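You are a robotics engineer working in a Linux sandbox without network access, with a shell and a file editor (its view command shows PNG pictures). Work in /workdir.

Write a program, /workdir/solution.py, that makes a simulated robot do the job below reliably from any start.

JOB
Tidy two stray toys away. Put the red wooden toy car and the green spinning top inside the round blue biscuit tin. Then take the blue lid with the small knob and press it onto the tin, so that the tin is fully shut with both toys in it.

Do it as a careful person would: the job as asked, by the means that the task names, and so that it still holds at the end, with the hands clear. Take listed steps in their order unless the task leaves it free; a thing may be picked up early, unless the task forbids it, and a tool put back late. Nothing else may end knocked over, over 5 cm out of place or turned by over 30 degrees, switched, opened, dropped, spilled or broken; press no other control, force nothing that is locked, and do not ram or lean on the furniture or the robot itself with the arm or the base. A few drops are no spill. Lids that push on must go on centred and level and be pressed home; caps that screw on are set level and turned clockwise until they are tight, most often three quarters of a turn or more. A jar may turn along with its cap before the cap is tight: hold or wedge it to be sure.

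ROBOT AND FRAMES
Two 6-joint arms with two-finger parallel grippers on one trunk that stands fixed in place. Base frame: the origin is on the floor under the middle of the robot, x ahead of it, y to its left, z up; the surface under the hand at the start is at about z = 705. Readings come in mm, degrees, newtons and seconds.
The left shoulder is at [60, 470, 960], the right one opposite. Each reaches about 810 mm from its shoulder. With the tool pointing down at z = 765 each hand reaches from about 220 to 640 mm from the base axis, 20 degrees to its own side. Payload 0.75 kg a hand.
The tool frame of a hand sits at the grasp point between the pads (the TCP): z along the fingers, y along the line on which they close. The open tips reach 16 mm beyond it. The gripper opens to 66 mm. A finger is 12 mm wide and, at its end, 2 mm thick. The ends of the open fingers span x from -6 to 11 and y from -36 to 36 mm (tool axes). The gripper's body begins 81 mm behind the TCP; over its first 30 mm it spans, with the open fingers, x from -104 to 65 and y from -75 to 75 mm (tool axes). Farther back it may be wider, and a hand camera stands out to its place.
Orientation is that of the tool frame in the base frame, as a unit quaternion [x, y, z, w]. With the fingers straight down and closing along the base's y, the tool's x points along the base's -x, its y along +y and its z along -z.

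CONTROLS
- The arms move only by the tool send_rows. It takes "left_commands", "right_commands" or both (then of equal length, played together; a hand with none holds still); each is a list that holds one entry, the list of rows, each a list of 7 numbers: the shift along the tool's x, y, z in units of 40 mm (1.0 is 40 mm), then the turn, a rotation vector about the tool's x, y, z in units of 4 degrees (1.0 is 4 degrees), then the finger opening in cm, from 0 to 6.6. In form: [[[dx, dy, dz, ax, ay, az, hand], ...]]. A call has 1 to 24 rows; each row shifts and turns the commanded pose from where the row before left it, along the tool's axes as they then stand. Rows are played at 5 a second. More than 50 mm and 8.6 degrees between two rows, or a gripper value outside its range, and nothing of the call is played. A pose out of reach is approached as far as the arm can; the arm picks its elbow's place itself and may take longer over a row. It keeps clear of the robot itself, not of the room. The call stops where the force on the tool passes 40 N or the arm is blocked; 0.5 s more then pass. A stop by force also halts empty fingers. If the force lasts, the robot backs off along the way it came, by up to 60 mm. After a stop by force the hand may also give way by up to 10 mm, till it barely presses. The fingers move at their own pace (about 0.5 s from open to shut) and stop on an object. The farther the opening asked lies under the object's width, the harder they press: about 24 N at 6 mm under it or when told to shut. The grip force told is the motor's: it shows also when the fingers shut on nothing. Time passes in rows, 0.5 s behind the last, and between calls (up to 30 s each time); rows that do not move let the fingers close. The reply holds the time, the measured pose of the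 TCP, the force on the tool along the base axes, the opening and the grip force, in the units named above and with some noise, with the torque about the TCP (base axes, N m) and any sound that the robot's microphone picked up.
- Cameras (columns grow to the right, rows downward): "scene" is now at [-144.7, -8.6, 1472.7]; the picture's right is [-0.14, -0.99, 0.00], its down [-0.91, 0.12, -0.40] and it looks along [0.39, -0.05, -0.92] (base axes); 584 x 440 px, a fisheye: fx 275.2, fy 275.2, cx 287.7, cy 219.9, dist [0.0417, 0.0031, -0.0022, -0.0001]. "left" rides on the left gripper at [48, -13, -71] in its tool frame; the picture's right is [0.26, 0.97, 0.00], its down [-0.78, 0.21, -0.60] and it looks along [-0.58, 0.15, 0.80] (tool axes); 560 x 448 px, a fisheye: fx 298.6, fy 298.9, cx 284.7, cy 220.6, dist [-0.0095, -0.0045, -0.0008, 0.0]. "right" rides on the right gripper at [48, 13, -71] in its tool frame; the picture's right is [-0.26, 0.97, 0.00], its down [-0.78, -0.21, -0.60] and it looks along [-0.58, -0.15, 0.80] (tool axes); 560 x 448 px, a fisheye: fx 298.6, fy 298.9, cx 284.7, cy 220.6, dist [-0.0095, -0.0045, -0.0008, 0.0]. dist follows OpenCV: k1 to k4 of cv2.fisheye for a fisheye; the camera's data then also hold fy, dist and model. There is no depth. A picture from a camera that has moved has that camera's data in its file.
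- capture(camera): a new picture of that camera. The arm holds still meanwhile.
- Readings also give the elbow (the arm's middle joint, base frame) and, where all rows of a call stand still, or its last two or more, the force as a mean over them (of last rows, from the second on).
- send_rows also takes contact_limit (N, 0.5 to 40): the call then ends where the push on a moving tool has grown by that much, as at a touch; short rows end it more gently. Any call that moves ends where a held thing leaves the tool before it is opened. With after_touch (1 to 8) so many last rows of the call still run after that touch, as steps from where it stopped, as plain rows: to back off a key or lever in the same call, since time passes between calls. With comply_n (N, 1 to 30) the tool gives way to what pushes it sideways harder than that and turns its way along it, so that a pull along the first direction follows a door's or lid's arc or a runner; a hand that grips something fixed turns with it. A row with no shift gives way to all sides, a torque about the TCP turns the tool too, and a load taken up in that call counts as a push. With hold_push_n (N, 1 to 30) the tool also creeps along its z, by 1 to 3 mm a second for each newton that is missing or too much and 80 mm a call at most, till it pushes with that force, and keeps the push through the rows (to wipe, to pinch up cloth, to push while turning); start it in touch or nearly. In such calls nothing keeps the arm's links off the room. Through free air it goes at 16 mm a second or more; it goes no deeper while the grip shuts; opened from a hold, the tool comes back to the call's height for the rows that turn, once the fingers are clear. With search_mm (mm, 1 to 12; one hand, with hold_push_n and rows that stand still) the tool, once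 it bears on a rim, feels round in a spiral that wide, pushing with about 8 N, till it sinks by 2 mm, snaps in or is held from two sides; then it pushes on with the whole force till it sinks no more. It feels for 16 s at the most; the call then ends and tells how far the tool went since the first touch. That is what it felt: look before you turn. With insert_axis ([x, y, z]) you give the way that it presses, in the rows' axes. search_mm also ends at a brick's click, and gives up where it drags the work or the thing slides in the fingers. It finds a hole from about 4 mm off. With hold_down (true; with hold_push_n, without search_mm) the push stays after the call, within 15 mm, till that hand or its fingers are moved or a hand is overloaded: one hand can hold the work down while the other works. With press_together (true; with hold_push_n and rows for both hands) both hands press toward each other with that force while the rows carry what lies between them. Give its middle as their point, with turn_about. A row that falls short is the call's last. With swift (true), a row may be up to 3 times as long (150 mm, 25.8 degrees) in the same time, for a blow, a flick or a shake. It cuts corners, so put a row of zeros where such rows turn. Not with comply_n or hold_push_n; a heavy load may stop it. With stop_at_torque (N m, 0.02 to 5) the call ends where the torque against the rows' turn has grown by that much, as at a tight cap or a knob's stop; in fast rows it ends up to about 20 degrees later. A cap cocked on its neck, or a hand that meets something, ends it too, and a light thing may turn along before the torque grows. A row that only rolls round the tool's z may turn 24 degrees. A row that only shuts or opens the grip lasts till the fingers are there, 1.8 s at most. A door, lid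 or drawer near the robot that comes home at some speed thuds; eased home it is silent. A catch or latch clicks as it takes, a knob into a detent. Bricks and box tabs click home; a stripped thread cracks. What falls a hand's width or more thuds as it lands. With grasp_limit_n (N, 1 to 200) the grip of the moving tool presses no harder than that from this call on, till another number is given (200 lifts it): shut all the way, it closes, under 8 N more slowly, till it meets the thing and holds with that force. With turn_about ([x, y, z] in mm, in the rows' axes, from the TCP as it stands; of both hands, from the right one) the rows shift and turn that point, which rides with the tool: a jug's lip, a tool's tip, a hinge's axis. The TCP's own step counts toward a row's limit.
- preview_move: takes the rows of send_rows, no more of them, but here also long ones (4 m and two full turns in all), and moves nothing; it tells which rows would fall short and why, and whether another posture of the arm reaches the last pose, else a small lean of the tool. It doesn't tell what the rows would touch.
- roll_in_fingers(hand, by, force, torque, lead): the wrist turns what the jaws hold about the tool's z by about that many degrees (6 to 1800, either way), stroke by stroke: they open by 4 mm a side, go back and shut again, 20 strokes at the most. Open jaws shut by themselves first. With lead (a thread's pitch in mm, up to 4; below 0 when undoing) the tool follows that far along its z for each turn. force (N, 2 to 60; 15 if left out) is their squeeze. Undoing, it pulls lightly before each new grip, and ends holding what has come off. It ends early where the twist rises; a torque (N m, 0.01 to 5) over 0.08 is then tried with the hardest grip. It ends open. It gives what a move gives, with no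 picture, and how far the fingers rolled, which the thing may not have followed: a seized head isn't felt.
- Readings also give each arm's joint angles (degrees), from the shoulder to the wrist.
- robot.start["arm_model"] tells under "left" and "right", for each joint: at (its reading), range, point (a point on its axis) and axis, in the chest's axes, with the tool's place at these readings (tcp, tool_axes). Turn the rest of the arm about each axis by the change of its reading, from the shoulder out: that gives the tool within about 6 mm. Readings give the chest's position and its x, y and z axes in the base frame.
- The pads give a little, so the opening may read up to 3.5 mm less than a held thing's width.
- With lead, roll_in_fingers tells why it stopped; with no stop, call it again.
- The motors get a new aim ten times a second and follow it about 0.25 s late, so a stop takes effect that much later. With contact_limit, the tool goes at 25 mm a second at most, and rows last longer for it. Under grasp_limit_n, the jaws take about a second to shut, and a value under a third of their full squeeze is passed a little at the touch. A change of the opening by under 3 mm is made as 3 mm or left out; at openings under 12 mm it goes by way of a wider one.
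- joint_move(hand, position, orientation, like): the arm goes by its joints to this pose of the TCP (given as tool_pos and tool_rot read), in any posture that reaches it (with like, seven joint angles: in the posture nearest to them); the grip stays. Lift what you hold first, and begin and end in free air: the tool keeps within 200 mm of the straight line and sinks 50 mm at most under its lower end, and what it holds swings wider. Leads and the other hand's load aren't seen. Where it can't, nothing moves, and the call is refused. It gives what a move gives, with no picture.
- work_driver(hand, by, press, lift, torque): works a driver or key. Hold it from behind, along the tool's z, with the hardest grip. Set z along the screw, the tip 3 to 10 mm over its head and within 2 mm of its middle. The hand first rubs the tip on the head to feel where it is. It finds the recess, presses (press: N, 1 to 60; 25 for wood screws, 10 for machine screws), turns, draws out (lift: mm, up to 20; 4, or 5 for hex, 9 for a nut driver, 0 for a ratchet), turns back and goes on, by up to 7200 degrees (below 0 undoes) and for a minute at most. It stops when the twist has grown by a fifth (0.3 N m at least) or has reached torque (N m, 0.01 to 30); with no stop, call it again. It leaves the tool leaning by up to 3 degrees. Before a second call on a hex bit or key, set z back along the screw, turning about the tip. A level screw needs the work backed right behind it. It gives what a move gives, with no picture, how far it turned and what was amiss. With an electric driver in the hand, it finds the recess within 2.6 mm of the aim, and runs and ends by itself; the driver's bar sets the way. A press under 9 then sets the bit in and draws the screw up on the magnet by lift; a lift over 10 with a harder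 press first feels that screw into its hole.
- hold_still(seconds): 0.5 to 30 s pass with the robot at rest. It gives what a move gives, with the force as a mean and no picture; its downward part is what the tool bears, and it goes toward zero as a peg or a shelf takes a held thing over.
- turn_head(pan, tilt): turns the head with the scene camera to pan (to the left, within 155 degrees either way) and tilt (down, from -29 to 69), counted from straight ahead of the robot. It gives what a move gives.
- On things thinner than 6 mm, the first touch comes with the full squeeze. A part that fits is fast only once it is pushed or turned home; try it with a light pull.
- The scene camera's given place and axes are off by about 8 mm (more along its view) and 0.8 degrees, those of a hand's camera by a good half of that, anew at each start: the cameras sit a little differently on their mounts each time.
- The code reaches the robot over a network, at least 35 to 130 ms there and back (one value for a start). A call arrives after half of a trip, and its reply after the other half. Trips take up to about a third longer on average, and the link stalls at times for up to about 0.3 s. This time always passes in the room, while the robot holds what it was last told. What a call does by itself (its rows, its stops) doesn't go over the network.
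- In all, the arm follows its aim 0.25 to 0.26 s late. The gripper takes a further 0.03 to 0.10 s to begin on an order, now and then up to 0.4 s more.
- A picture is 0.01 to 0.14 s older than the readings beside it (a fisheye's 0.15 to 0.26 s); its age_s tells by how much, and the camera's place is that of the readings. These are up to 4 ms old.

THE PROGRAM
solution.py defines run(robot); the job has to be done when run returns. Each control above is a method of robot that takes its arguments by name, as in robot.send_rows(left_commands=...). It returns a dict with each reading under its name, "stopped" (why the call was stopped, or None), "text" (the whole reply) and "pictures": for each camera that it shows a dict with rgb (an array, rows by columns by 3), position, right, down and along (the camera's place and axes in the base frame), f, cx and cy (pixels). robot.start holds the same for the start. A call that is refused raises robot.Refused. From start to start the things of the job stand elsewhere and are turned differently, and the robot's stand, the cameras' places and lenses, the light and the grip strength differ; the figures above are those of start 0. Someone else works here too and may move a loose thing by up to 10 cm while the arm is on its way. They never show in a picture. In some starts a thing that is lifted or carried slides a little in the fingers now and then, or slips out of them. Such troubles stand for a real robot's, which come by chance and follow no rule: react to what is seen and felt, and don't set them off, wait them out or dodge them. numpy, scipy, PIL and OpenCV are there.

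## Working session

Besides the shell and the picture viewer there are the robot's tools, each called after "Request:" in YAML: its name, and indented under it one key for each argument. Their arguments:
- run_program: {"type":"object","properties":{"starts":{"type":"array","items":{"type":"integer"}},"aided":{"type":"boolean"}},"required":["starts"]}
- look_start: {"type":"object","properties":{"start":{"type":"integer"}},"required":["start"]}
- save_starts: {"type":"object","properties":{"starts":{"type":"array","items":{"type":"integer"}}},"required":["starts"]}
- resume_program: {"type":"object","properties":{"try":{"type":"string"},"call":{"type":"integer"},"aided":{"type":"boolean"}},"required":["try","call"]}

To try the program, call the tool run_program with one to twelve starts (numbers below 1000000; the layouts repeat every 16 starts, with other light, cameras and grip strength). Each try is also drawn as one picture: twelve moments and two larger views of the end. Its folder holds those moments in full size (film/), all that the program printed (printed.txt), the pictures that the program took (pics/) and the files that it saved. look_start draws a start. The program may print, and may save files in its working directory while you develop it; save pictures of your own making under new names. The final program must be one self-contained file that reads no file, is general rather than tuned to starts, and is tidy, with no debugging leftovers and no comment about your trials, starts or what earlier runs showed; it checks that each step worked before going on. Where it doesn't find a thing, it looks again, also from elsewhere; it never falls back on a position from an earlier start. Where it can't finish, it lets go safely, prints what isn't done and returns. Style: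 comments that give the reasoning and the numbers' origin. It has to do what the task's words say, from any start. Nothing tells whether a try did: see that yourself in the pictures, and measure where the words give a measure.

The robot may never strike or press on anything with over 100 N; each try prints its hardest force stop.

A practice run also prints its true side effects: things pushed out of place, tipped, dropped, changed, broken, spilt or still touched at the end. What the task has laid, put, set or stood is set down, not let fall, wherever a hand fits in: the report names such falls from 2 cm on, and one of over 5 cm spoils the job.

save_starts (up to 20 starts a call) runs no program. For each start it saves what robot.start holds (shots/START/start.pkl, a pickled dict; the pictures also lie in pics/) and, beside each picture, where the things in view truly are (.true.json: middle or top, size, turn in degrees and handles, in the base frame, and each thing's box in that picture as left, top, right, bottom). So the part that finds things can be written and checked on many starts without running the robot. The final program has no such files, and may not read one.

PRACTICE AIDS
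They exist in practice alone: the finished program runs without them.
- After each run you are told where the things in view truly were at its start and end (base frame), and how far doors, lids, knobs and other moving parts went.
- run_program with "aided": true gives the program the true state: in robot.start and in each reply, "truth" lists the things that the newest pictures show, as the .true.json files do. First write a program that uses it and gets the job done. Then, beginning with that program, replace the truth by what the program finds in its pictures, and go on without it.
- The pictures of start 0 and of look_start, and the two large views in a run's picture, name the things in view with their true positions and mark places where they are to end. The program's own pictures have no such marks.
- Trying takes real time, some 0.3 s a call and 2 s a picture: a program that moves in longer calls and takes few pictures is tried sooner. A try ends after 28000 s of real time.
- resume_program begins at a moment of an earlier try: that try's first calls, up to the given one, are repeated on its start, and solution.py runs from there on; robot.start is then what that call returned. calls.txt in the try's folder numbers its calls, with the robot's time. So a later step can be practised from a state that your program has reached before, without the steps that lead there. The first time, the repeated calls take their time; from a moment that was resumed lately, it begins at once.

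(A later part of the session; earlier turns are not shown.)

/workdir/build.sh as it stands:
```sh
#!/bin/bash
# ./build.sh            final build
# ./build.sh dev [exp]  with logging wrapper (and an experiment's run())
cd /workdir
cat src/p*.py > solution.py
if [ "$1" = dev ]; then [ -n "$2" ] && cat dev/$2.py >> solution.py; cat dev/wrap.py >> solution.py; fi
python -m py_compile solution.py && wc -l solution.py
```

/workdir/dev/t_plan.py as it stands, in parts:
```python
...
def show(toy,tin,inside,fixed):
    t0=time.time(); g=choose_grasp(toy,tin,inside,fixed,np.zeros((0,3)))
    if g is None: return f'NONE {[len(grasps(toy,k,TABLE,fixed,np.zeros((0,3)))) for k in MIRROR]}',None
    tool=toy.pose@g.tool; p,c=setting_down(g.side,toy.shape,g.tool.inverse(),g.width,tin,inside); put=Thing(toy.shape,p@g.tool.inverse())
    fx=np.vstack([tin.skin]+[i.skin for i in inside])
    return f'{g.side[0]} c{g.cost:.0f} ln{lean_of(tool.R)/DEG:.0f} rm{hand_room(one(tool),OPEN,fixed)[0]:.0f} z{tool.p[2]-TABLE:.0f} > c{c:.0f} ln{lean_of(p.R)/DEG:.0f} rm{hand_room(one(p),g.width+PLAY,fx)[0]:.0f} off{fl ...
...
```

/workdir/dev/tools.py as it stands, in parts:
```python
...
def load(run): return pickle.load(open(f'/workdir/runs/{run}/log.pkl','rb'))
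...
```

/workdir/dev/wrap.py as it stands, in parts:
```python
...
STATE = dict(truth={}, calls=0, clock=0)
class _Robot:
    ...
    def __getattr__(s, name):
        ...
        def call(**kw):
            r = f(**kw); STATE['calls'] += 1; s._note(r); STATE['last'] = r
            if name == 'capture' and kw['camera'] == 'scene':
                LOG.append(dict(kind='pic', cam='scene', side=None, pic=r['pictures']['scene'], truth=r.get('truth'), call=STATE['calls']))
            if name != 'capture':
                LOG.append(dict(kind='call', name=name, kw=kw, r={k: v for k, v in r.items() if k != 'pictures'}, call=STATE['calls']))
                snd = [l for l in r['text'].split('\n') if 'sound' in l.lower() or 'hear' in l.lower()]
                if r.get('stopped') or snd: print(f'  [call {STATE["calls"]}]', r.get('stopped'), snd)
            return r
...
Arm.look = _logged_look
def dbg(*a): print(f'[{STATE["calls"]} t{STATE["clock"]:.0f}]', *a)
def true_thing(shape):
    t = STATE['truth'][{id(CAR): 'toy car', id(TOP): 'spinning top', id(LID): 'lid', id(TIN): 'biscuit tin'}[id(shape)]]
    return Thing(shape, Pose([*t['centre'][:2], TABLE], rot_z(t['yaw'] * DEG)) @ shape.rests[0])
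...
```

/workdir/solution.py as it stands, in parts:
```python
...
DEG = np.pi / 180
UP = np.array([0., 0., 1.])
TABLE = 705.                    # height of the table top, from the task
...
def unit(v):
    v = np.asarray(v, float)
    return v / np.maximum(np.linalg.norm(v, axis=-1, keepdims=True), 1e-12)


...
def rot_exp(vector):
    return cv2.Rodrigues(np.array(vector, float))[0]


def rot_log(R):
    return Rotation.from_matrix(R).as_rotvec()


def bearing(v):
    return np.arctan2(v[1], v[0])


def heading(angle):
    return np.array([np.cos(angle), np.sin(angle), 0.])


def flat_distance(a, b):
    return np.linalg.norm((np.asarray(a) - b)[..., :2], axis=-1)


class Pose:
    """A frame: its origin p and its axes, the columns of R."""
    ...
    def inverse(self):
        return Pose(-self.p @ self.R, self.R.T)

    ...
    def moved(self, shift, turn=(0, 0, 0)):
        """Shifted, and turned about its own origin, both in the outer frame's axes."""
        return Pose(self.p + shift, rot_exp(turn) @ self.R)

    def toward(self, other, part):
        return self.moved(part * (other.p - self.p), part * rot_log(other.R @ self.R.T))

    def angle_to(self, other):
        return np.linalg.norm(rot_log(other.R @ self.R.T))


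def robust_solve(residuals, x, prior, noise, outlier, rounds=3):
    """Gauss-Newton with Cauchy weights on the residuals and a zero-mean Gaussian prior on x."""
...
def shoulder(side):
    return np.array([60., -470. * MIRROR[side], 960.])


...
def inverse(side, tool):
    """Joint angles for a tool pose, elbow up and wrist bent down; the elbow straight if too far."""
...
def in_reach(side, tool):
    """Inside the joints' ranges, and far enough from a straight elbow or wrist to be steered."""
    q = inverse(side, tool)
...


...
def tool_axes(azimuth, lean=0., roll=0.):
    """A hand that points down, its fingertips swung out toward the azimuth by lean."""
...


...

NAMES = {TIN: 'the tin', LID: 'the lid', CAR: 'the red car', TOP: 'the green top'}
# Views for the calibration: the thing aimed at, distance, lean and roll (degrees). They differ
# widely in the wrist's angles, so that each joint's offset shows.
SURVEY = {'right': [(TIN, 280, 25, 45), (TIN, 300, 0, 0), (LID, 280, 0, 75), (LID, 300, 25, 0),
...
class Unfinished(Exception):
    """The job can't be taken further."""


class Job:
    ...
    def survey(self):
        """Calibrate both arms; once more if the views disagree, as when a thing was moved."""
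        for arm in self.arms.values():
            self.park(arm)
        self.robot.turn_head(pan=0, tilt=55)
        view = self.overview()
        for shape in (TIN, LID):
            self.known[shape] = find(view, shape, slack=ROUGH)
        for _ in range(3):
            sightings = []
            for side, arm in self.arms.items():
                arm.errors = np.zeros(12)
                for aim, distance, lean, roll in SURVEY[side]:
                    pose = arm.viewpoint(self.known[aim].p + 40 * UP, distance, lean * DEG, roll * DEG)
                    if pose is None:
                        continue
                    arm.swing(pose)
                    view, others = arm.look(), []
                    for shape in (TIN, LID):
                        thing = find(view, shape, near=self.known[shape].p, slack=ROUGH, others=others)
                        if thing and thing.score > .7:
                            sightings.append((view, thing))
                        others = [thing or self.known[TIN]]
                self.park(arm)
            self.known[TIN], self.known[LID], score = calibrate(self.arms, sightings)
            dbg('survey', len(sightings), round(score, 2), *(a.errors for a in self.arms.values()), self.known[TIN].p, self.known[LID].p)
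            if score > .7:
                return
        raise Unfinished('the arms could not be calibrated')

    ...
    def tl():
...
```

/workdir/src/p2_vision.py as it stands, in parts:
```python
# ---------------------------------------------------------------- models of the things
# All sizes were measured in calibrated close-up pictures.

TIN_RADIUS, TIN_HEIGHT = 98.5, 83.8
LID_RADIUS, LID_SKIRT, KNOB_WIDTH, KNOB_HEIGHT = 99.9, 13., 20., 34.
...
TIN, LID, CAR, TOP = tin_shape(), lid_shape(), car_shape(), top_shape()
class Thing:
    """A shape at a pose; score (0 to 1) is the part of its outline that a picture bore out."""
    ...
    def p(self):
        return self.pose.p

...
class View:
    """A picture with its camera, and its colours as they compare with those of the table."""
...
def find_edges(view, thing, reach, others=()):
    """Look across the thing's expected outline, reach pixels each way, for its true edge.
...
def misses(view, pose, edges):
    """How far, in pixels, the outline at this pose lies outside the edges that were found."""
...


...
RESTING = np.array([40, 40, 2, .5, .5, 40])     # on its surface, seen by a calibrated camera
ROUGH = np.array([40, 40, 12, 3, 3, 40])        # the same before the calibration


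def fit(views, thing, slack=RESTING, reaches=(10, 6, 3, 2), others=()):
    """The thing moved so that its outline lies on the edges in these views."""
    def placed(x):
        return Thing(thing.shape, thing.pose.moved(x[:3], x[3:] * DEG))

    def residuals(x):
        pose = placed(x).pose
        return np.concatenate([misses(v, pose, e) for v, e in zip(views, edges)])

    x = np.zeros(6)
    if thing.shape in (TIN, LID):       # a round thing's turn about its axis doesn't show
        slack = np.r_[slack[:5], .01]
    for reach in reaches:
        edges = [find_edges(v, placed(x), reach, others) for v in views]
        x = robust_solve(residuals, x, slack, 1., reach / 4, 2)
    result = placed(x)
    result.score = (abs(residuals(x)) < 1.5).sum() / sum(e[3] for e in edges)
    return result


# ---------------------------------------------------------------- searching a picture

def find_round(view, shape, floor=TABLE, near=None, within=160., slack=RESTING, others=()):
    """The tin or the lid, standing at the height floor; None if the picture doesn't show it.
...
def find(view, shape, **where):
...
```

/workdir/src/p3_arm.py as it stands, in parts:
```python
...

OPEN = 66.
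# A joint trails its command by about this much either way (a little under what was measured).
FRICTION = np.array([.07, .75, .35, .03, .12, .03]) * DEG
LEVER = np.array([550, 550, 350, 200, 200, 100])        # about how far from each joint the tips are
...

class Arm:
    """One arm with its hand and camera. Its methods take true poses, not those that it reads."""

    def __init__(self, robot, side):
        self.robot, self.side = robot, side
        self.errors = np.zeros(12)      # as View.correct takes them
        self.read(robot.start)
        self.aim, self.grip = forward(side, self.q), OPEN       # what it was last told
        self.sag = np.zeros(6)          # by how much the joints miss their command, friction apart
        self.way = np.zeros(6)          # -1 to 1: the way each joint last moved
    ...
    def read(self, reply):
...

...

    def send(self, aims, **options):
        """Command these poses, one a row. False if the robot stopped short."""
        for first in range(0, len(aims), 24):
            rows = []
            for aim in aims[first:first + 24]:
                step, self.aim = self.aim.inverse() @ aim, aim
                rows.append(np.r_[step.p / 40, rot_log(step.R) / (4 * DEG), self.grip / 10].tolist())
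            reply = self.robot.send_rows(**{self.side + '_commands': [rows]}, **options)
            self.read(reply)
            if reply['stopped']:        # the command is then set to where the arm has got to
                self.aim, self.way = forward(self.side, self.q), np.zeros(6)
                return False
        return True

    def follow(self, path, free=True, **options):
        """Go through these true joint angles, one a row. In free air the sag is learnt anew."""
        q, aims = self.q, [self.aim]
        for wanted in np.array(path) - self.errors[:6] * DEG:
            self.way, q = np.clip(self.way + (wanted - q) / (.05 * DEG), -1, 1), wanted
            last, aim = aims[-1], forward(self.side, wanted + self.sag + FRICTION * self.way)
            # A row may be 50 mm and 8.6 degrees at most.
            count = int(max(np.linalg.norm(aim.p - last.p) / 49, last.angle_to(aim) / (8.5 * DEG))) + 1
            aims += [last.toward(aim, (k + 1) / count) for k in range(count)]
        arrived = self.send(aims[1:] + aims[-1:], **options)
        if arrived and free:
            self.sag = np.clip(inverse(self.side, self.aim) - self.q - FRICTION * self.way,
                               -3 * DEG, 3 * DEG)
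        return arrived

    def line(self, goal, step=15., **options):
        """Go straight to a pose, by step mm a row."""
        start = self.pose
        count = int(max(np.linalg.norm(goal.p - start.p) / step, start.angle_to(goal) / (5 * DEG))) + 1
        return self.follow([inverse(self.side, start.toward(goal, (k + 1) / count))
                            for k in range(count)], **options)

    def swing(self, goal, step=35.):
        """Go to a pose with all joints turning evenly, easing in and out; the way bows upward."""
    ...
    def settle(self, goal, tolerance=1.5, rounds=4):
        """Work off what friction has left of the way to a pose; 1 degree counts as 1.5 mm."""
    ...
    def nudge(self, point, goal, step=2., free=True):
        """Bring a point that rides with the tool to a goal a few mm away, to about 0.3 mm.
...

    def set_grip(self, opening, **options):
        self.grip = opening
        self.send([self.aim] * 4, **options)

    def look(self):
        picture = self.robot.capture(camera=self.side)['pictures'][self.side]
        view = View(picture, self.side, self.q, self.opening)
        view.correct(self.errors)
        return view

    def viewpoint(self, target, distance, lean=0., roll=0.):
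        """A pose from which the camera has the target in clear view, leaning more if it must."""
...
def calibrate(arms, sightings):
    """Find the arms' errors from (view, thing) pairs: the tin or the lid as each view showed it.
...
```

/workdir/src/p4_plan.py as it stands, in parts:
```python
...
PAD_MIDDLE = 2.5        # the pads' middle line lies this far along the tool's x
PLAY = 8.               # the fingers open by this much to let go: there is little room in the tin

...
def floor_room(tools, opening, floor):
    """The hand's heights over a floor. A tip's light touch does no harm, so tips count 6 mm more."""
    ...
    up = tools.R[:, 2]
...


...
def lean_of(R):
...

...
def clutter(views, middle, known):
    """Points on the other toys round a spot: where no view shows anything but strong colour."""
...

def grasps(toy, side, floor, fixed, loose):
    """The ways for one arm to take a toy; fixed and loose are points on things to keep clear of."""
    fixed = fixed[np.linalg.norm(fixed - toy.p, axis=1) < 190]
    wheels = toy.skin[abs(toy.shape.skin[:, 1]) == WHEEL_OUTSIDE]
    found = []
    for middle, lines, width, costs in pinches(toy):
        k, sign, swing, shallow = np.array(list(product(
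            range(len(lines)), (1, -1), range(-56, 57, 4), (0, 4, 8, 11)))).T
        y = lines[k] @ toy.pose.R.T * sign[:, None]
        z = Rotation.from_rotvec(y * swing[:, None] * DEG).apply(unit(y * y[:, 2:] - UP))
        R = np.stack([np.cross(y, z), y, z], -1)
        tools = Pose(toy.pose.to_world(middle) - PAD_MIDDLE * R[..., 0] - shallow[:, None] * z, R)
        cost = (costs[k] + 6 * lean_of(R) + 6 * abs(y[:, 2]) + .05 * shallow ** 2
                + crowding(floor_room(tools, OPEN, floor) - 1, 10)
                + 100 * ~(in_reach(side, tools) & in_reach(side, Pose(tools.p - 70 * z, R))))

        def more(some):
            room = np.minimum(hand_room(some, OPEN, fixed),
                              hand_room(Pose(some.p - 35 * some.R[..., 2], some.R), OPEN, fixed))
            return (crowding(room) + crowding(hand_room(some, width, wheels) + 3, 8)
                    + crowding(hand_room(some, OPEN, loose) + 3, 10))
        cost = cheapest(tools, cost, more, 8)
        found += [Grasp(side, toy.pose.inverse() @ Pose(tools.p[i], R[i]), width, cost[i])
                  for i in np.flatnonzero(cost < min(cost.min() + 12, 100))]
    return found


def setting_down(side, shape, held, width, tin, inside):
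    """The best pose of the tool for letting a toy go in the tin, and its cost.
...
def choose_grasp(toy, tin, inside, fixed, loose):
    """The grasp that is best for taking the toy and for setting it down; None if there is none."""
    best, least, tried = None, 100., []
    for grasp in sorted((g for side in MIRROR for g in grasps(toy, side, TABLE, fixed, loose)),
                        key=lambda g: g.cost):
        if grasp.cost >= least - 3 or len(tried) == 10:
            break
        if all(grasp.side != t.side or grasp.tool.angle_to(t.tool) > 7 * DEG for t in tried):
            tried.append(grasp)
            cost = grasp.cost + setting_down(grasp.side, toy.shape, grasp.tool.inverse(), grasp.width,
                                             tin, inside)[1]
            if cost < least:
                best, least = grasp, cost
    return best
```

```bash
cd /workdir
sed -i 's|^cat src/p\*.py > solution.py|if [ "$1" = dev ]; then cat src/p*.py > solution.py; else cat src/p*.py \| grep -v "# DEV$" > solution.py; fi|' build.sh
python - <<'E'
s=open('src/p4_plan.py').read()
a=s.index("    best, least, tried = None, 100., []")
s=s[:a]+'''    best, least, tried = None, 100., {side: [] for side in MIRROR}
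    for grasp in sorted((g for side in MIRROR for g in grasps(toy, side, fixed, loose)),
                        key=lambda g: g.cost):
        like = tried[grasp.side]
        if grasp.cost < least - 3 and len(like) < 6 and all(grasp.tool.angle_to(t) > 9 * DEG for t in like):
            like.append(grasp.tool)
            cost = grasp.cost + setting_down(grasp.side, toy.shape, grasp.tool.inverse(), grasp.width,
                                             tin, inside)[1]
            if cost < least:
                best, least = grasp, cost
    return best
'''
s=s.replace("def grasps(toy, side, floor, fixed, loose):","def grasps(toy, side, fixed, loose):").replace("floor_room(tools, OPEN, floor)","floor_room(tools, OPEN, TABLE)")
s=s.replace("Pose(tools.p - 70 * z, R)","Pose(tools.p - RUN_UP * z, R)").replace("some.p - 35 * some.R","some.p - RUN_UP * some.R")
s=s.replace("PLAY = 8.  ","RUN_UP = 45.            # the last look at a thing is taken this far before the grasp\nPLAY = 8.  ")
open('src/p4_plan.py','w').write(s)

s=open('src/p2_vision.py').read()
a=s.index("def fit(views"); b=s.index("# ---------------------------------------------------------------- searching")
s=s[:a]+'''def fit(views, thing, slack=RESTING, reaches=(10, 6, 3, 2), others=()):
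    """The thing moved so that its outline lies on the edges in these views."""
    def placed(x):
        turn = x[3:] * DEG
        if thing.shape is not CAR:      # a round thing's spin would pass for shrinking: leave it out
            axis = thing.pose.R[:, 2]
            turned = rot_exp(turn) @ axis
            turn = unit(np.cross(axis, turned)) * 2 * np.arcsin(np.linalg.norm(turned - axis) / 2)
        return Thing(thing.shape, thing.pose.moved(x[:3], turn))

    def residuals(x):
        pose = placed(x).pose
        return np.concatenate([misses(v, pose, e) for v, e in zip(views, edges)])

    x = np.zeros(6)
    for reach in reaches:
        edges = [find_edges(v, placed(x), reach, others) for v in views]
        x = robust_solve(residuals, x, slack, 1., reach / 4, 2)
    score = (abs(residuals(x)) < 1.5).sum() / sum(e[3] for e in edges)
    return Thing(thing.shape, thing.pose.moved(x[:3], x[3:] * DEG), score)


'''+s[b:]
s=s.replace('''ROUGH = np.array([40, 40, 12, 3, 3, 40])        # the same before the calibration
''','''ROUGH = np.array([40, 40, 12, 3, 3, 40])        # the same before the calibration
LOOSE = np.array([6, 6, 6, 8, 8, 8])            # in the fingers, or resting on something else
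''')
open('src/p2_vision.py','w').write(s)

s=open('src/p3_arm.py').read()
s=s.replace('''class Arm:
''','''class Setback(Exception):
    """A step didn't go as planned; it can be begun again."""


class Arm:
''',1)
s=s.replace('"""Command these poses, one a row. False if the robot stopped short."""','"""Command these poses, one a row."""')
s=s.replace('''                return False
        return True

    def follow''','''                raise Setback(reply['stopped'])

    def follow''')
s=s.replace('''        arrived = self.send(aims[1:] + aims[-1:], **options)
        if arrived and free:''','''        self.send(aims[1:] + aims[-1:])
        if free:''').replace("        return arrived\n","").replace("def follow(self, path, free=True, **options)","def follow(self, path, free=True)")
s=s.replace("def send(self, aims, **options)","def send(self, aims)").replace("[rows]}, **options)","[rows]})")
s=s.replace("def line(self, goal, step=15., **options)","def line(self, goal, step=20., free=True)").replace('''        return self.follow([inverse(self.side, start.toward(goal, (k + 1) / count))
                            for k in range(count)], **options)''','''        self.follow([inverse(self.side, start.toward(goal, (k + 1) / count)) for k in range(count)], free)''')
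s=s.replace("        return self.follow(","        self.follow(")
s=s.replace("def set_grip(self, opening, **options)","def set_grip(self, opening)").replace("self.send([self.aim] * 4, **options)","self.send([self.aim] * 5)     # the fingers take up to a second")
s=s.replace('''    def look(self):''','''    def cruising(self, pose):
        """The pose at cruising height over this one, drawn in or tipped a little if it must be."""
        pose = pose.moved(max(0, CRUISE - pose.p[2]) * UP)
        out = heading(bearing(pose.p - shoulder(self.side)))
        for back, tip in sorted(product(range(0, 81, 5), range(-20, 21, 5)), key=lambda c: c[0] + 3 * abs(c[1])):
            near = pose.moved(-back * out, tip * DEG * np.cross(out, UP))
            if in_reach(self.side, near):
                return near
        return pose

    def rise(self):
        if self.pose.p[2] < CRUISE - 10:
            self.line(self.cruising(self.pose))

    def look(self):''')
s=s.replace("OPEN = 66.\n","OPEN = 66.\nCRUISE = TABLE + 150            # with the TCP this high, the hand and its load clear the tin\n")
open('src/p3_arm.py','w').write(s)
E
sed -i 's/grasps(toy,k,TABLE,/grasps(toy,k,/' dev/t_plan.py
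cat > src/p5_job.py <<'E'


# ---------------------------------------------------------------- the job

NAMES = {TIN: 'the tin', LID: 'the lid', CAR: 'the red car', TOP: 'the green top'}
# Views for the calibration: the thing aimed at, distance, lean and roll (degrees). They differ
# widely in the wrist's angles, so that each joint's offset shows.
SURVEY = {'right': [(TIN, 280, 25, 45), (TIN, 300, 0, 0), (LID, 280, 0, 75), (LID, 300, 25, 0),
                    (LID, 280, 0, -75), (TIN, 280, 15, -50)],
          'left': [(TIN, 280, 20, 60), (TIN, 330, 8, 0), (TIN, 280, 30, 10), (TIN, 280, 20, -70),
                   (TIN, 250, 8, -30)]}
# Views aimed at these spots cover all of the table that the arms can reach.
SWEEP = [np.array([x, y, TABLE]) for x in (340., 520.) for y in (-440, -220, 0, 220, 440)]
SHUT = 72.          # the height of the lid's skirt over the table when the lid lies on the tin's rim
KNOB_GRIP = 32.     # the TCP's height over the skirt: the fingertips end 2 mm over the lid
PRESS = 22.         # N; firm, yet with the joints' friction still under the robot's 40 N stop


class Unfinished(Exception):
    """The job can't be taken further."""


class Job:
    def __init__(self, robot):
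        self.robot = robot
        self.arms = {side: Arm(robot, side) for side in MIRROR}
        self.known = {}         # each thing as it was last seen
        self.views = []         # the views of the thing that is to be taken next
        self.out = set(self.arms.values())      # the arms that aren't parked
        self.load = None        # an arm that holds something, and where it took it

    # ---- keeping the arms out of each other's way

    def park(self, arm):
        if arm in self.out:
            arm.rise()
            arm.swing(Pose(shoulder(arm.side) + (250, 0, 20), tool_axes(0)))
            self.out.remove(arm)

    def use(self, side):
        for other in self.arms.values():
            if other.side != side:
                self.park(other)
        self.out.add(self.arms[side])
        return self.arms[side]

    # ---- finding things

    def overview(self):
        return View(self.robot.capture(camera='scene')['pictures']['scene'])

    def look_at(self, spot, distance, roll=0., side=None):
        """A steep view of a spot, from the nearer arm unless one is named."""
        arm = self.use(side or ('left' if spot[1] > 0 else 'right'))
        pose = arm.viewpoint(spot, distance, 0, roll * DEG)
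        if pose is None:
            raise Setback('no view of the spot')
        arm.rise()
        arm.swing(arm.cruising(pose))
        return arm.look()

    def besides(self, shape):
        return [thing for thing in self.known.values() if thing.shape is not shape]

    def follow(self, view, thing):
        """The thing as this view shows it: where it was or, if it has been moved, near by."""
        others = self.besides(thing.shape)
        again = fit([view], thing, others=others)
        if again.score > .75:
            return again
        return find(view, thing.shape, near=thing.p, others=others)

    def locate(self, shape, side=None):
        """Find a thing anew: where it was last seen, else all over the table. A close view confirms."""
        last = self.known.pop(shape, None) or find(self.overview(), shape, slack=ROUGH)
        hint = (last or self.known[TIN]).p
        spots = sorted(SWEEP, key=lambda spot: flat_distance(spot, hint))
        looks = [(spot, 330, 0) for spot in spots]
        if last:
            looks = [(last.middle, 250, 0), (last.middle, 300, 60)] + looks
        for spot, distance, roll in looks:
            self.views = [self.look_at(spot, distance, roll, side)]
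            thing = find(self.views[0], shape, others=self.besides(shape))
            if thing and (distance > 250 or flat_distance(thing.p, spot) > 40):
                self.views.append(self.look_at(thing.middle, 250, 0, side))
                thing = self.follow(self.views[1], thing)
            dbg('locate', NAMES[shape], spot, thing and (thing.p, round(thing.score, 2)))  # DEV
            if thing:
                self.known[shape] = thing
                return thing
        raise Unfinished(f'{NAMES[shape]} was not found')

    def in_tin(self, shape):
        return shape in self.known and flat_distance(self.known[shape].p, self.known[TIN].p) < TIN_RADIUS

    def survey(self):
        """Calibrate both arms; once more if the views disagree, as when a thing was moved."""
        for arm in self.arms.values():
            self.park(arm)
        self.robot.turn_head(pan=0, tilt=55)
        view = self.overview()
        for shape in (TIN, LID):
            self.known[shape] = find(view, shape, slack=ROUGH)
        for _ in range(3):
            sightings = []
            for side in MIRROR:
                arm = self.use(side)
                arm.errors = np.zeros(12)
                for aim, distance, lean, roll in SURVEY[side]:
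                    pose = arm.viewpoint(self.known[aim].p + 40 * UP, distance, lean * DEG, roll * DEG)
                    if pose is None:
                        continue
                    arm.swing(pose)
                    view, others = arm.look(), []
                    for shape in (TIN, LID):
                        thing = find(view, shape, near=self.known[shape].p, slack=ROUGH, others=others)
                        if thing and thing.score > .7:
                            sightings.append((view, thing))
                        others = [thing or self.known[TIN]]
            self.known[TIN], self.known[LID], score = calibrate(self.arms, sightings)
            dbg('survey', len(sightings), round(score, 2), self.known[TIN].p, self.known[LID].p)  # DEV
            if score > .7:
                return
        raise Unfinished('the arms could not be calibrated')

    # ---- taking and letting go

    def take(self, arm, shape, hold, width):
        """Take a thing with the tool at the pose hold(thing), and lift it."""
        thing = self.known[shape]
        before = hold(thing) @ Pose((0, 0, -RUN_UP))
        arm.grip = OPEN
        arm.rise()
        arm.swing(arm.cruising(before))
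        arm.line(before)
        again = self.follow(arm.look(), thing)
        dbg('last look', again and (again.p - thing.p, round(again.pose.angle_to(thing.pose) / DEG), round(again.score, 2)))  # DEV
        if again:
            self.known[shape] = again
        if not again or flat_distance(again.p, thing.p) > 8 or hold(again).angle_to(hold(thing)) > 10 * DEG:
            raise Setback(f'{NAMES[shape]} is not where it was')
        tool = hold(again)
        arm.line(tool @ Pose((0, 0, -30)), 8)
        arm.settle(tool @ Pose((0, 0, -30)), 2)
        arm.line(tool @ Pose((0, 0, -6)), 6)
        arm.line(tool, 3)
        arm.settle(tool, 2, 2)
        arm.set_grip(0)
        dbg('gripped', arm.side, arm.opening, arm.pose.p - tool.p, 'lean', round(lean_of(tool.R) / DEG))  # DEV
        if abs(arm.opening - width) > 7:
            raise Setback(f'the fingers missed {NAMES[shape]}')
        self.load = arm, arm.pose
        held = arm.pose.inverse() @ again.pose
        del self.known[shape]
        arm.line(arm.pose.moved(20 * UP), 7, free=False)
        arm.rise()
        return held

    def in_hand(self, arm, views, shape, held, width):
        """The thing's pose in the hand, in which it may have slid."""
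        if arm.opening < width - 12:
            raise Setback(f'{NAMES[shape]} has slipped out')
        thing = fit(views, Thing(shape, arm.pose @ held), LOOSE, (24, 16, 10, 6, 3, 2))
        dbg('in hand', thing.p - (arm.pose @ held).p, rot_log(thing.pose.R @ (arm.pose @ held).R.T) / DEG, round(thing.score, 2), arm.opening)  # DEV
        return arm.pose.inverse() @ thing.pose if thing.score > .3 else held

    def let_go(self, arm):
        self.load = None
        arm.set_grip(min(OPEN, arm.opening + PLAY + 1))
        arm.line(arm.pose.moved(20 * UP), 7, free=False)
        arm.rise()

    def recover(self):
        """After a setback: put back what is still held, and lift the hands clear."""
        if self.load and self.load[0].opening > 8:
            arm, home = self.load
            arm.rise()
            arm.line(arm.cruising(home))
            arm.line(home.moved(20 * UP))
            arm.line(home, 5, free=False)
        self.load = None
        for arm in self.out:
            if arm.pose.p[2] < CRUISE - 10:
                self.let_go(arm)
            arm.set_grip(OPEN)

    # ---- the toys

    def put_in(self, shape):
        """Set a toy down in the tin, unless it is seen to lie there already."""
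        toy = self.locate(shape)
        if self.in_tin(shape):
            return True
        tin = self.known[TIN]
        inside = [self.known[other] for other in (CAR, TOP) if self.in_tin(other)]
        fixed = np.vstack([thing.skin for thing in self.besides(shape)])
        grasp = choose_grasp(toy, tin, inside, fixed, clutter(self.views, toy.p, list(self.known.values())))
        if grasp is None:
            raise Unfinished(f'no hand can take {NAMES[shape]} to the tin')
        arm = self.use(grasp.side)
        held = self.take(arm, shape, lambda thing: thing.pose @ grasp.tool, grasp.width)

        tool, cost = setting_down(arm.side, shape, held, grasp.width, tin, inside)
        arm.swing(arm.cruising(tool), 25)
        view = arm.look()
        held = self.in_hand(arm, [view], shape, held, grasp.width)
        again = fit([view], tin, others=[Thing(shape, arm.pose @ held)])
        dbg('tin', again.p - tin.p, round(again.score, 2))  # DEV
        if again.score < .4:
            raise Setback('the tin is not where it was')
        tool, cost = setting_down(arm.side, shape, held, grasp.width, again, inside)
        dbg('place', round(cost), 'lean', round(lean_of(tool.R) / DEG), (tool @ held).p - tin.p)  # DEV
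        arm.swing(arm.cruising(tool), 25)
        arm.line(tool.moved(70 * UP))
        arm.settle(tool.moved(70 * UP), 2)
        arm.line(tool.moved(15 * UP), 10)
        arm.settle(tool.moved(15 * UP), 2, 2)
        arm.line(tool.moved(-UP), 4, free=False)
        dbg('down', arm.pose.p - tool.p, arm.force)  # DEV
        self.known[shape] = Thing(shape, arm.pose @ held)
        self.let_go(arm)
        arm.grip = OPEN
        return False

    # ---- the lid

    def put_lid_on(self):
        tin = self.locate(TIN, 'right')
        from_above = self.views[-1]
        lid = self.locate(LID, 'right')
        arm, watcher = self.arms['right'], self.arms['left']
        self.out.add(watcher)
        watcher.swing(watcher.viewpoint(tin.p + 45 * UP, 350, 28 * DEG))
        R = tool_axes(bearing(lid.p - shoulder(arm.side)))
        held = self.take(arm, LID, lambda thing: Pose(thing.p + KNOB_GRIP * UP, R), KNOB_WIDTH)
        watched = watcher.look()
        tin = fit([from_above, watched], tin)
        watched_tin = fit([watched], tin)
        dbg('tin', tin.p, round(tin.score, 2), watched_tin.p - tin.p, round(watched_tin.score, 2))  # DEV
        R = tool_axes(bearing(tin.p - shoulder(arm.side)))

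        def over(height):
            return Pose(tin.p + height * UP - R @ held.p, R)

        arm.line(over(CRUISE - TABLE - KNOB_GRIP), 25)
        arm.line(over(100), 6)
        arm.settle(over(100))
        views = [arm.look(), watcher.look()]
        held = self.in_hand(arm, views, LID, held, KNOB_WIDTH)
        again = fit(views[1:], watched_tin, others=[Thing(LID, arm.pose @ held)])
        dbg('tin', again.p - watched_tin.p, round(again.score, 2))  # DEV
        for height in (94, 91, 89, 89):
            arm.nudge(held.p, tin.p + height * UP)
        dbg('over', (arm.pose @ held).p - tin.p, tl(watcher))  # DEV
        arm.nudge(held.p, tin.p + (SHUT + 1) * UP, free=False)
        for _ in range(4):
            held = self.in_hand(arm, [arm.look(), watcher.look()], LID, held, KNOB_WIDTH)
            lid = arm.pose @ held
            dbg('low', lid.p - tin.p, lid.R[:2, 2] / DEG, arm.force, tl(watcher))  # DEV
            if lid.p[2] < TABLE + SHUT + 3.5:
                break
            arm.nudge(held.p, (*(lid.p - 2.5 * heading(bearing(lid.R[:, 2])))[:2], TABLE + SHUT + 1), 1, free=False)
        for _ in range(9):
            arm.send([arm.aim.moved(-3 * UP)] * 2)
            dbg('press', (arm.pose @ held).p - tin.p, arm.force)  # DEV
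            if arm.force[2] > PRESS + 6:
                break
        arm.line(arm.pose, 5, free=False)
        self.let_go(arm)
        lid = fit([arm.look(), watcher.look()], Thing(LID, Pose(tin.p + SHUT * UP)), LOOSE)
        dbg('end', lid.p - tin.p, lid.pose.R[:2, 2] / DEG, round(lid.score, 2), tl(watcher))  # DEV
        return True

    def persist(self, step, *args):
        """Repeat a step until it sees its work done."""
        trouble = 'it would not stay'
        for _ in range(8):
            try:
                if step(*args):
                    return
            except Setback as setback:
                trouble = setback
                dbg('SETBACK', setback)  # DEV
                self.recover()
        raise Unfinished(trouble)


def run(robot):
    job = Job(robot)
    job.survey()
    job.persist(job.put_in, CAR)
    job.persist(job.put_in, TOP)
    job.persist(job.put_lid_on)
    for arm in job.arms.values():
        job.park(arm)
E
python - <<'E'
s=open('/workdir/dev/wrap.py').read()
s=s.replace("def true_thing","""def tl(arm):
    T = STATE['truth']
    if not T: return ''
    a, b = T['lid'], T['biscuit tin']; return f"TRUE {np.subtract(a['centre'], b['centre'])} tilt {a['tilt']}"
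def true_thing""")
s=s.replace("""def dbg(*a): print(f'[{STATE["calls"]} t{STATE["clock"]:.0f}]', *a)""","""def dbg(*a): print(f'[{STATE["calls"]}]', ' '.join(' '.join(map(str, a)).replace('array', '').replace('np.float64', '').replace('[ ', '[').replace(' ]', ']').split()))""")
s=s.replace("""if 'sound' in l.lower() or 'hear' in l.lower()]""","""if not l.startswith(('left', 'right', 'clock', 'chest', 'head', 'stopped')) and l.strip()]""")
open('/workdir/dev/wrap.py','w').write(s)
E
./build.sh dev
```

```text
1327 solution.py
```

Request:
run_program:
  starts: [0]
  aided: true

```text
start 0: the program ran to its end; ended at 311 s after 170 calls; force stops 0; side effects: none; picture: runs/010_start0/film.png
truly, at the start (base frame, mm): toy car middle [428.0, 160.0, 736.0], turned -3.0 degrees; biscuit tin middle [297.0, -135.0, 747.0], turned 88.0 degrees; spinning top middle [469.0, -43.0, 728.0], turned -75.0 degrees; lid middle [400.0, -350.0, 722.0], turned -90.0 degrees; rear wheels of the red toy car middle [392.0, 162.0, 721.0], turned to -0.0 degrees (shut 0.0, open 360.0); front wheels of the red toy car middle [464.0, 158.0, 721.0], turned to -0.0 degrees (shut 0.0, open 360.0); green hexagon block middle [608.0, -349.0, 724.0], turned -39.0 degrees; yellow triangle block middle [635.0, -293.0, 724.0], turned -56.0 degrees; blue cylinder block middle [608.0, -243.0, 724.0], turned -73.0 degrees; glockenspiel mallet middle [512.0, -520.0, 713.0], turned -90.0 degrees; toy glockenspiel middle [600.0, -520.0, 718.0], turned -90.0 degrees; blue stacking ring middle [585.0, -120.0, 714.0], turned -90.0 degrees; red cube block middle [630.0, -190.0, 721.0], turned -90.0 degrees; rear wheels of the blue toy car middle [360.0, -588.0, 721.0],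 turned to 0.0 degrees (shut 0.0, open 360.0); shape sorter lid middle [763.0, -265.0, 794.0], turned to -0.0 degrees (shut 0.0, open 115.0); toy car middle [360.0, -624.0, 736.0], turned -90.0 degrees
truly, at the end (base frame, mm): biscuit tin middle [297.0, -133.0, 747.0], turned 88.0 degrees; rear wheels of the blue toy car middle [360.0, -588.0, 721.0], turned to 0.0 degrees (shut 0.0, open 360.0); toy car middle [360.0, -624.0, 736.0], turned -90.0 degrees; front wheels of the blue toy car middle [360.0, -660.0, 721.0], turned to 0.0 degrees (shut 0.0, open 360.0); glockenspiel mallet middle [512.0, -520.0, 713.0], turned -90.0 degrees; lid middle [297.0, -133.0, 794.0], turned -57.0 degrees; toy glockenspiel middle [600.0, -520.0, 718.0], turned -90.0 degrees; green hexagon block middle [608.0, -349.0, 724.0], turned -39.0 degrees; middle birch drawer middle [381.0, -328.0, 591.0], slid to 0.0 (shut 0.0, open 304.0); sponge middle [535.0, -735.0, 721.0]
truly, parts that move: rear wheels of the red toy car turns from 0 (shut) to 360 (open) degrees: -0 at the start, -285.1 to -0 on the way, -282.7 at the end; front wheels of the red toy car turns from 0 (shut) to 360 (open) degrees: -0 at the start, -277.6 to -0 on the way, -272.7 at the end; rear wheels of the blue toy car turns from 0 (shut) to 360 (open) degrees: 0 at the start, 0 to 0 on the way, 0 at the end; shape sorter lid turns from 0 (shut) to 115 (open) degrees: -0 at the start, -0 to -0 on the way, -0 at the end; front wheels of the blue toy car turns from 0 (shut) to 360 (open) degrees: 0 at the start, 0 to 0 on the way, 0 at the end; middle birch drawer slides from 0 (shut) to 304 (open) mm: 0 at the start, 0 to 0 on the way, 0 at the end; top grey drawer slides from 0 (shut) to 296 (open) mm: 0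 at the start, 0 to 0 on the way, 0 at the end; left birch drawer slides from 0 (shut) to 304 (open) mm: 0 at the start, 0 to 0 on the way, 0 at the end
 705.] None
[36] locate the red car [340. 0. 705.] (([426.3, 163.7, 703.]), (1.0))
[39] last look (([-78.5, 4.5, 1.5]), 0, (0.96))
[39] SETBACK the red car is not where it was
[45] locate the red car [347.8 168.1 738.7] (([348.5, 168.2, 703.6]), (0.97))
[48] last look (([-1.3, -0.4, 1.2]), 0, (0.87))
[52] gripped left 37.4 [1.6 -0.7 0.3] lean 12
[56] in hand [-2.1 -0.8 -0.5] [-0.2 0.7 0.7] 0.75 37.4
[56] tin [-1.5 1.5 -0.2] 0.57
[56] place 7 lean 15 [-25.3 -7.8 5.4]
[62] down [-2.4 1.8 0.8] [-7.5 24.2 9.4]
[70] locate the red car [272.4 -136.9 745.3] (([275.1, -138.2, 707.7]), (0.92))
[73] locate the green top [469.8 -57.2 713.1] (([469.6, -36.7, 726.9]), (0.87))
[76] last look (([-0.6, 0.1, -0.1]), 1, (0.77))
[82] gripped right 48.8 [1.3 0.9 1.4] lean 5
[86] in hand [-0.2 -1.5 0.7] [-0.7 1.1 0.8] 0.65 48.8
[86] tin [-0.1 -0.8 -0.9] 0.38
[86] SETBACK the tin is not where it was
[96] locate the green top [474.6 -56.2 709.9] (([472.1, -36. , 726.8]), (0.86))
[99] last look (([0.6, 0.6, 0.3]), 1, (0.79))
[107] gripped right 48.8 [1. -0. -0.2] lean 5
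[111] in hand [-0.2 -1.1 -0.3] [-4.2 -0.5 3.6] 0.7 48.4
[111] tin [-0. -0.7 -1.1] 0.56
[111] place 4 lean 15 [37.7 28.9 32.4]
[116] down [1. 1.1 -2.] [-6.2 -9.3 6.8]
[121] locate the green top [335.2 -107. 731.6] (([341.6, -100.5, 727.9]), (0.82))
[123] locate the tin [298.7 -133.3 746.9] (([299. , -133.3, 704.3]), (0.92))
[125] locate the lid [401.5 -349.3 711.5] (([401.4, -348.9, 705.4]), (1.0))
[129] last look (([0.1, 0.3, 0.4]), 3, (1.0))
[133] gripped right 18.9 [3. 0.7 0.4] lean 0
[136] tin [298.8 -133.3 704.3] 0.87 [-1.5 1.1 1.6] 0.89
[141] in hand [-1. 1.8 0.2] [-0.2 -0.7 0.] 0.64 18.7
[141] tin [-0.1 0.4 1.6] 0.78
[145] over [0.8 -0.2 88.5] TRUE [3. -1. 62.] tilt 1
[148] in hand [-1.5 -0. -0.5] [-2.4 3.8 -0.1] 0.55 19.2
[148] low [0.8 2.3 79.8] [4. 3.8] [-2. -4.9 12.8] TRUE [3. 1. 53.] tilt 5
[151] in hand [0. -0. -0.1] [-0. 0.2 -0.] 0.56 19.1
[151] low [0.9 2.4 79.6] [4.1 3.8] [-3.8 -9.2 10.5] TRUE [4. 2. 53.] tilt 5
[154] in hand [-0.2 -0.1 0.] [0.1 -0. -0.] 0.55 19.1
[154] low [0.8 2.5 79.5] [4.1 3.7] [-2.8 -7.5 11.3] TRUE [4. 2. 53.] tilt 5
[157] in hand [-0.1 -0. 0.1] [0.1 -0.1 0.] 0.55 19.1
[157] low [0.7 2.6 79.5] [4. 3.5] [0.1 -2.9 11.3] TRUE [4. 2. 53.] tilt 5
[159] press [0.6 2.6 79.5] [-2.4 -7.4 14.6]
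[160] press [0.8 2.8 79.4] [-0.3 -3.1 23.6]
[161] press [0.9 2.9 79.3] [-1. -5. 27.7]
[162] press [1.1 3.2 79.3] [-3.5 -7.4 32.4]
[168] end [-0.3 1.3 72.9] [-0.4 -0.3] 0.7 TRUE [0. 0. 47.] tilt 0
```

```bash
cd /workdir && ls -la && cat build.sh && wc -l src/*.py dev/*.py
```

```text
total 112
drwxr-xr-x 10 agent agent  4096 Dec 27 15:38 .
drwxr-xr-x 22 root  root   4096 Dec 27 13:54 ..
drwxr-xr-x  2 agent agent  4096 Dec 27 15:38 __pycache__
-rwxr-xr-x  1 agent agent   400 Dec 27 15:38 build.sh
drwxr-xr-x  2 agent agent  4096 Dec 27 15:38 dev
drwxr-xr-x  2 agent agent  4096 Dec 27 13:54 pics
drwxr-xr-x 13 agent agent  4096 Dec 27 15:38 runs
drwxr-xr-x 18 agent agent  4096 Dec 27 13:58 shots
-rw-r--r--  1 agent agent 64503 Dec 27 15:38 solution.py
drwxr-xr-x  2 agent agent  4096 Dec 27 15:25 src
drwxr-xr-x  3 agent agent  4096 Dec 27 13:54 start0
drwxr-xr-x  2 agent agent  4096 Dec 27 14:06 view
#!/bin/bash
# ./build.sh            final build
# ./build.sh dev [exp]  with logging wrapper (and an experiment's run())
cd /workdir
if [ "$1" = dev ]; then cat src/p*.py > solution.py; else cat src/p*.py | grep -v "# DEV$" > solution.py; fi
if [ "$1" = dev ]; then [ -n "$2" ] && cat dev/$2.py >> solution.py; cat dev/wrap.py >> solution.py; fi
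python -m py_compile solution.py && wc -l solution.py
   163 src/p1_geom.py
   461 src/p2_vision.py
   184 src/p3_arm.py
   179 src/p4_plan.py
   295 src/p5_job.py
    99 dev/base.py
    22 dev/calib.py
    25 dev/dims1.py
    60 dev/dims2.py
    34 dev/dims3.py
    39 dev/dv.py
    26 dev/exp2.py
    34 dev/exp3.py
    43 dev/exp4.py
    22 dev/exp5.py
    20 dev/exp6.py
    34 dev/exp7.py
    19 dev/fing0.py
    49 dev/fit0.py
    29 dev/fit1.py
    26 dev/fit2.py
    21 dev/lag.py
    13 dev/lag2.py
    21 dev/t_cal.py
    18 dev/t_col.py
    17 dev/t_col2.py
     8 dev/t_dbg.py
    15 dev/t_plan.py
    17 dev/t_round.py
    11 dev/t_toy.py
    13 dev/test_find.py
    14 dev/tools.py
    45 dev/wrap.py
  2076 total
```

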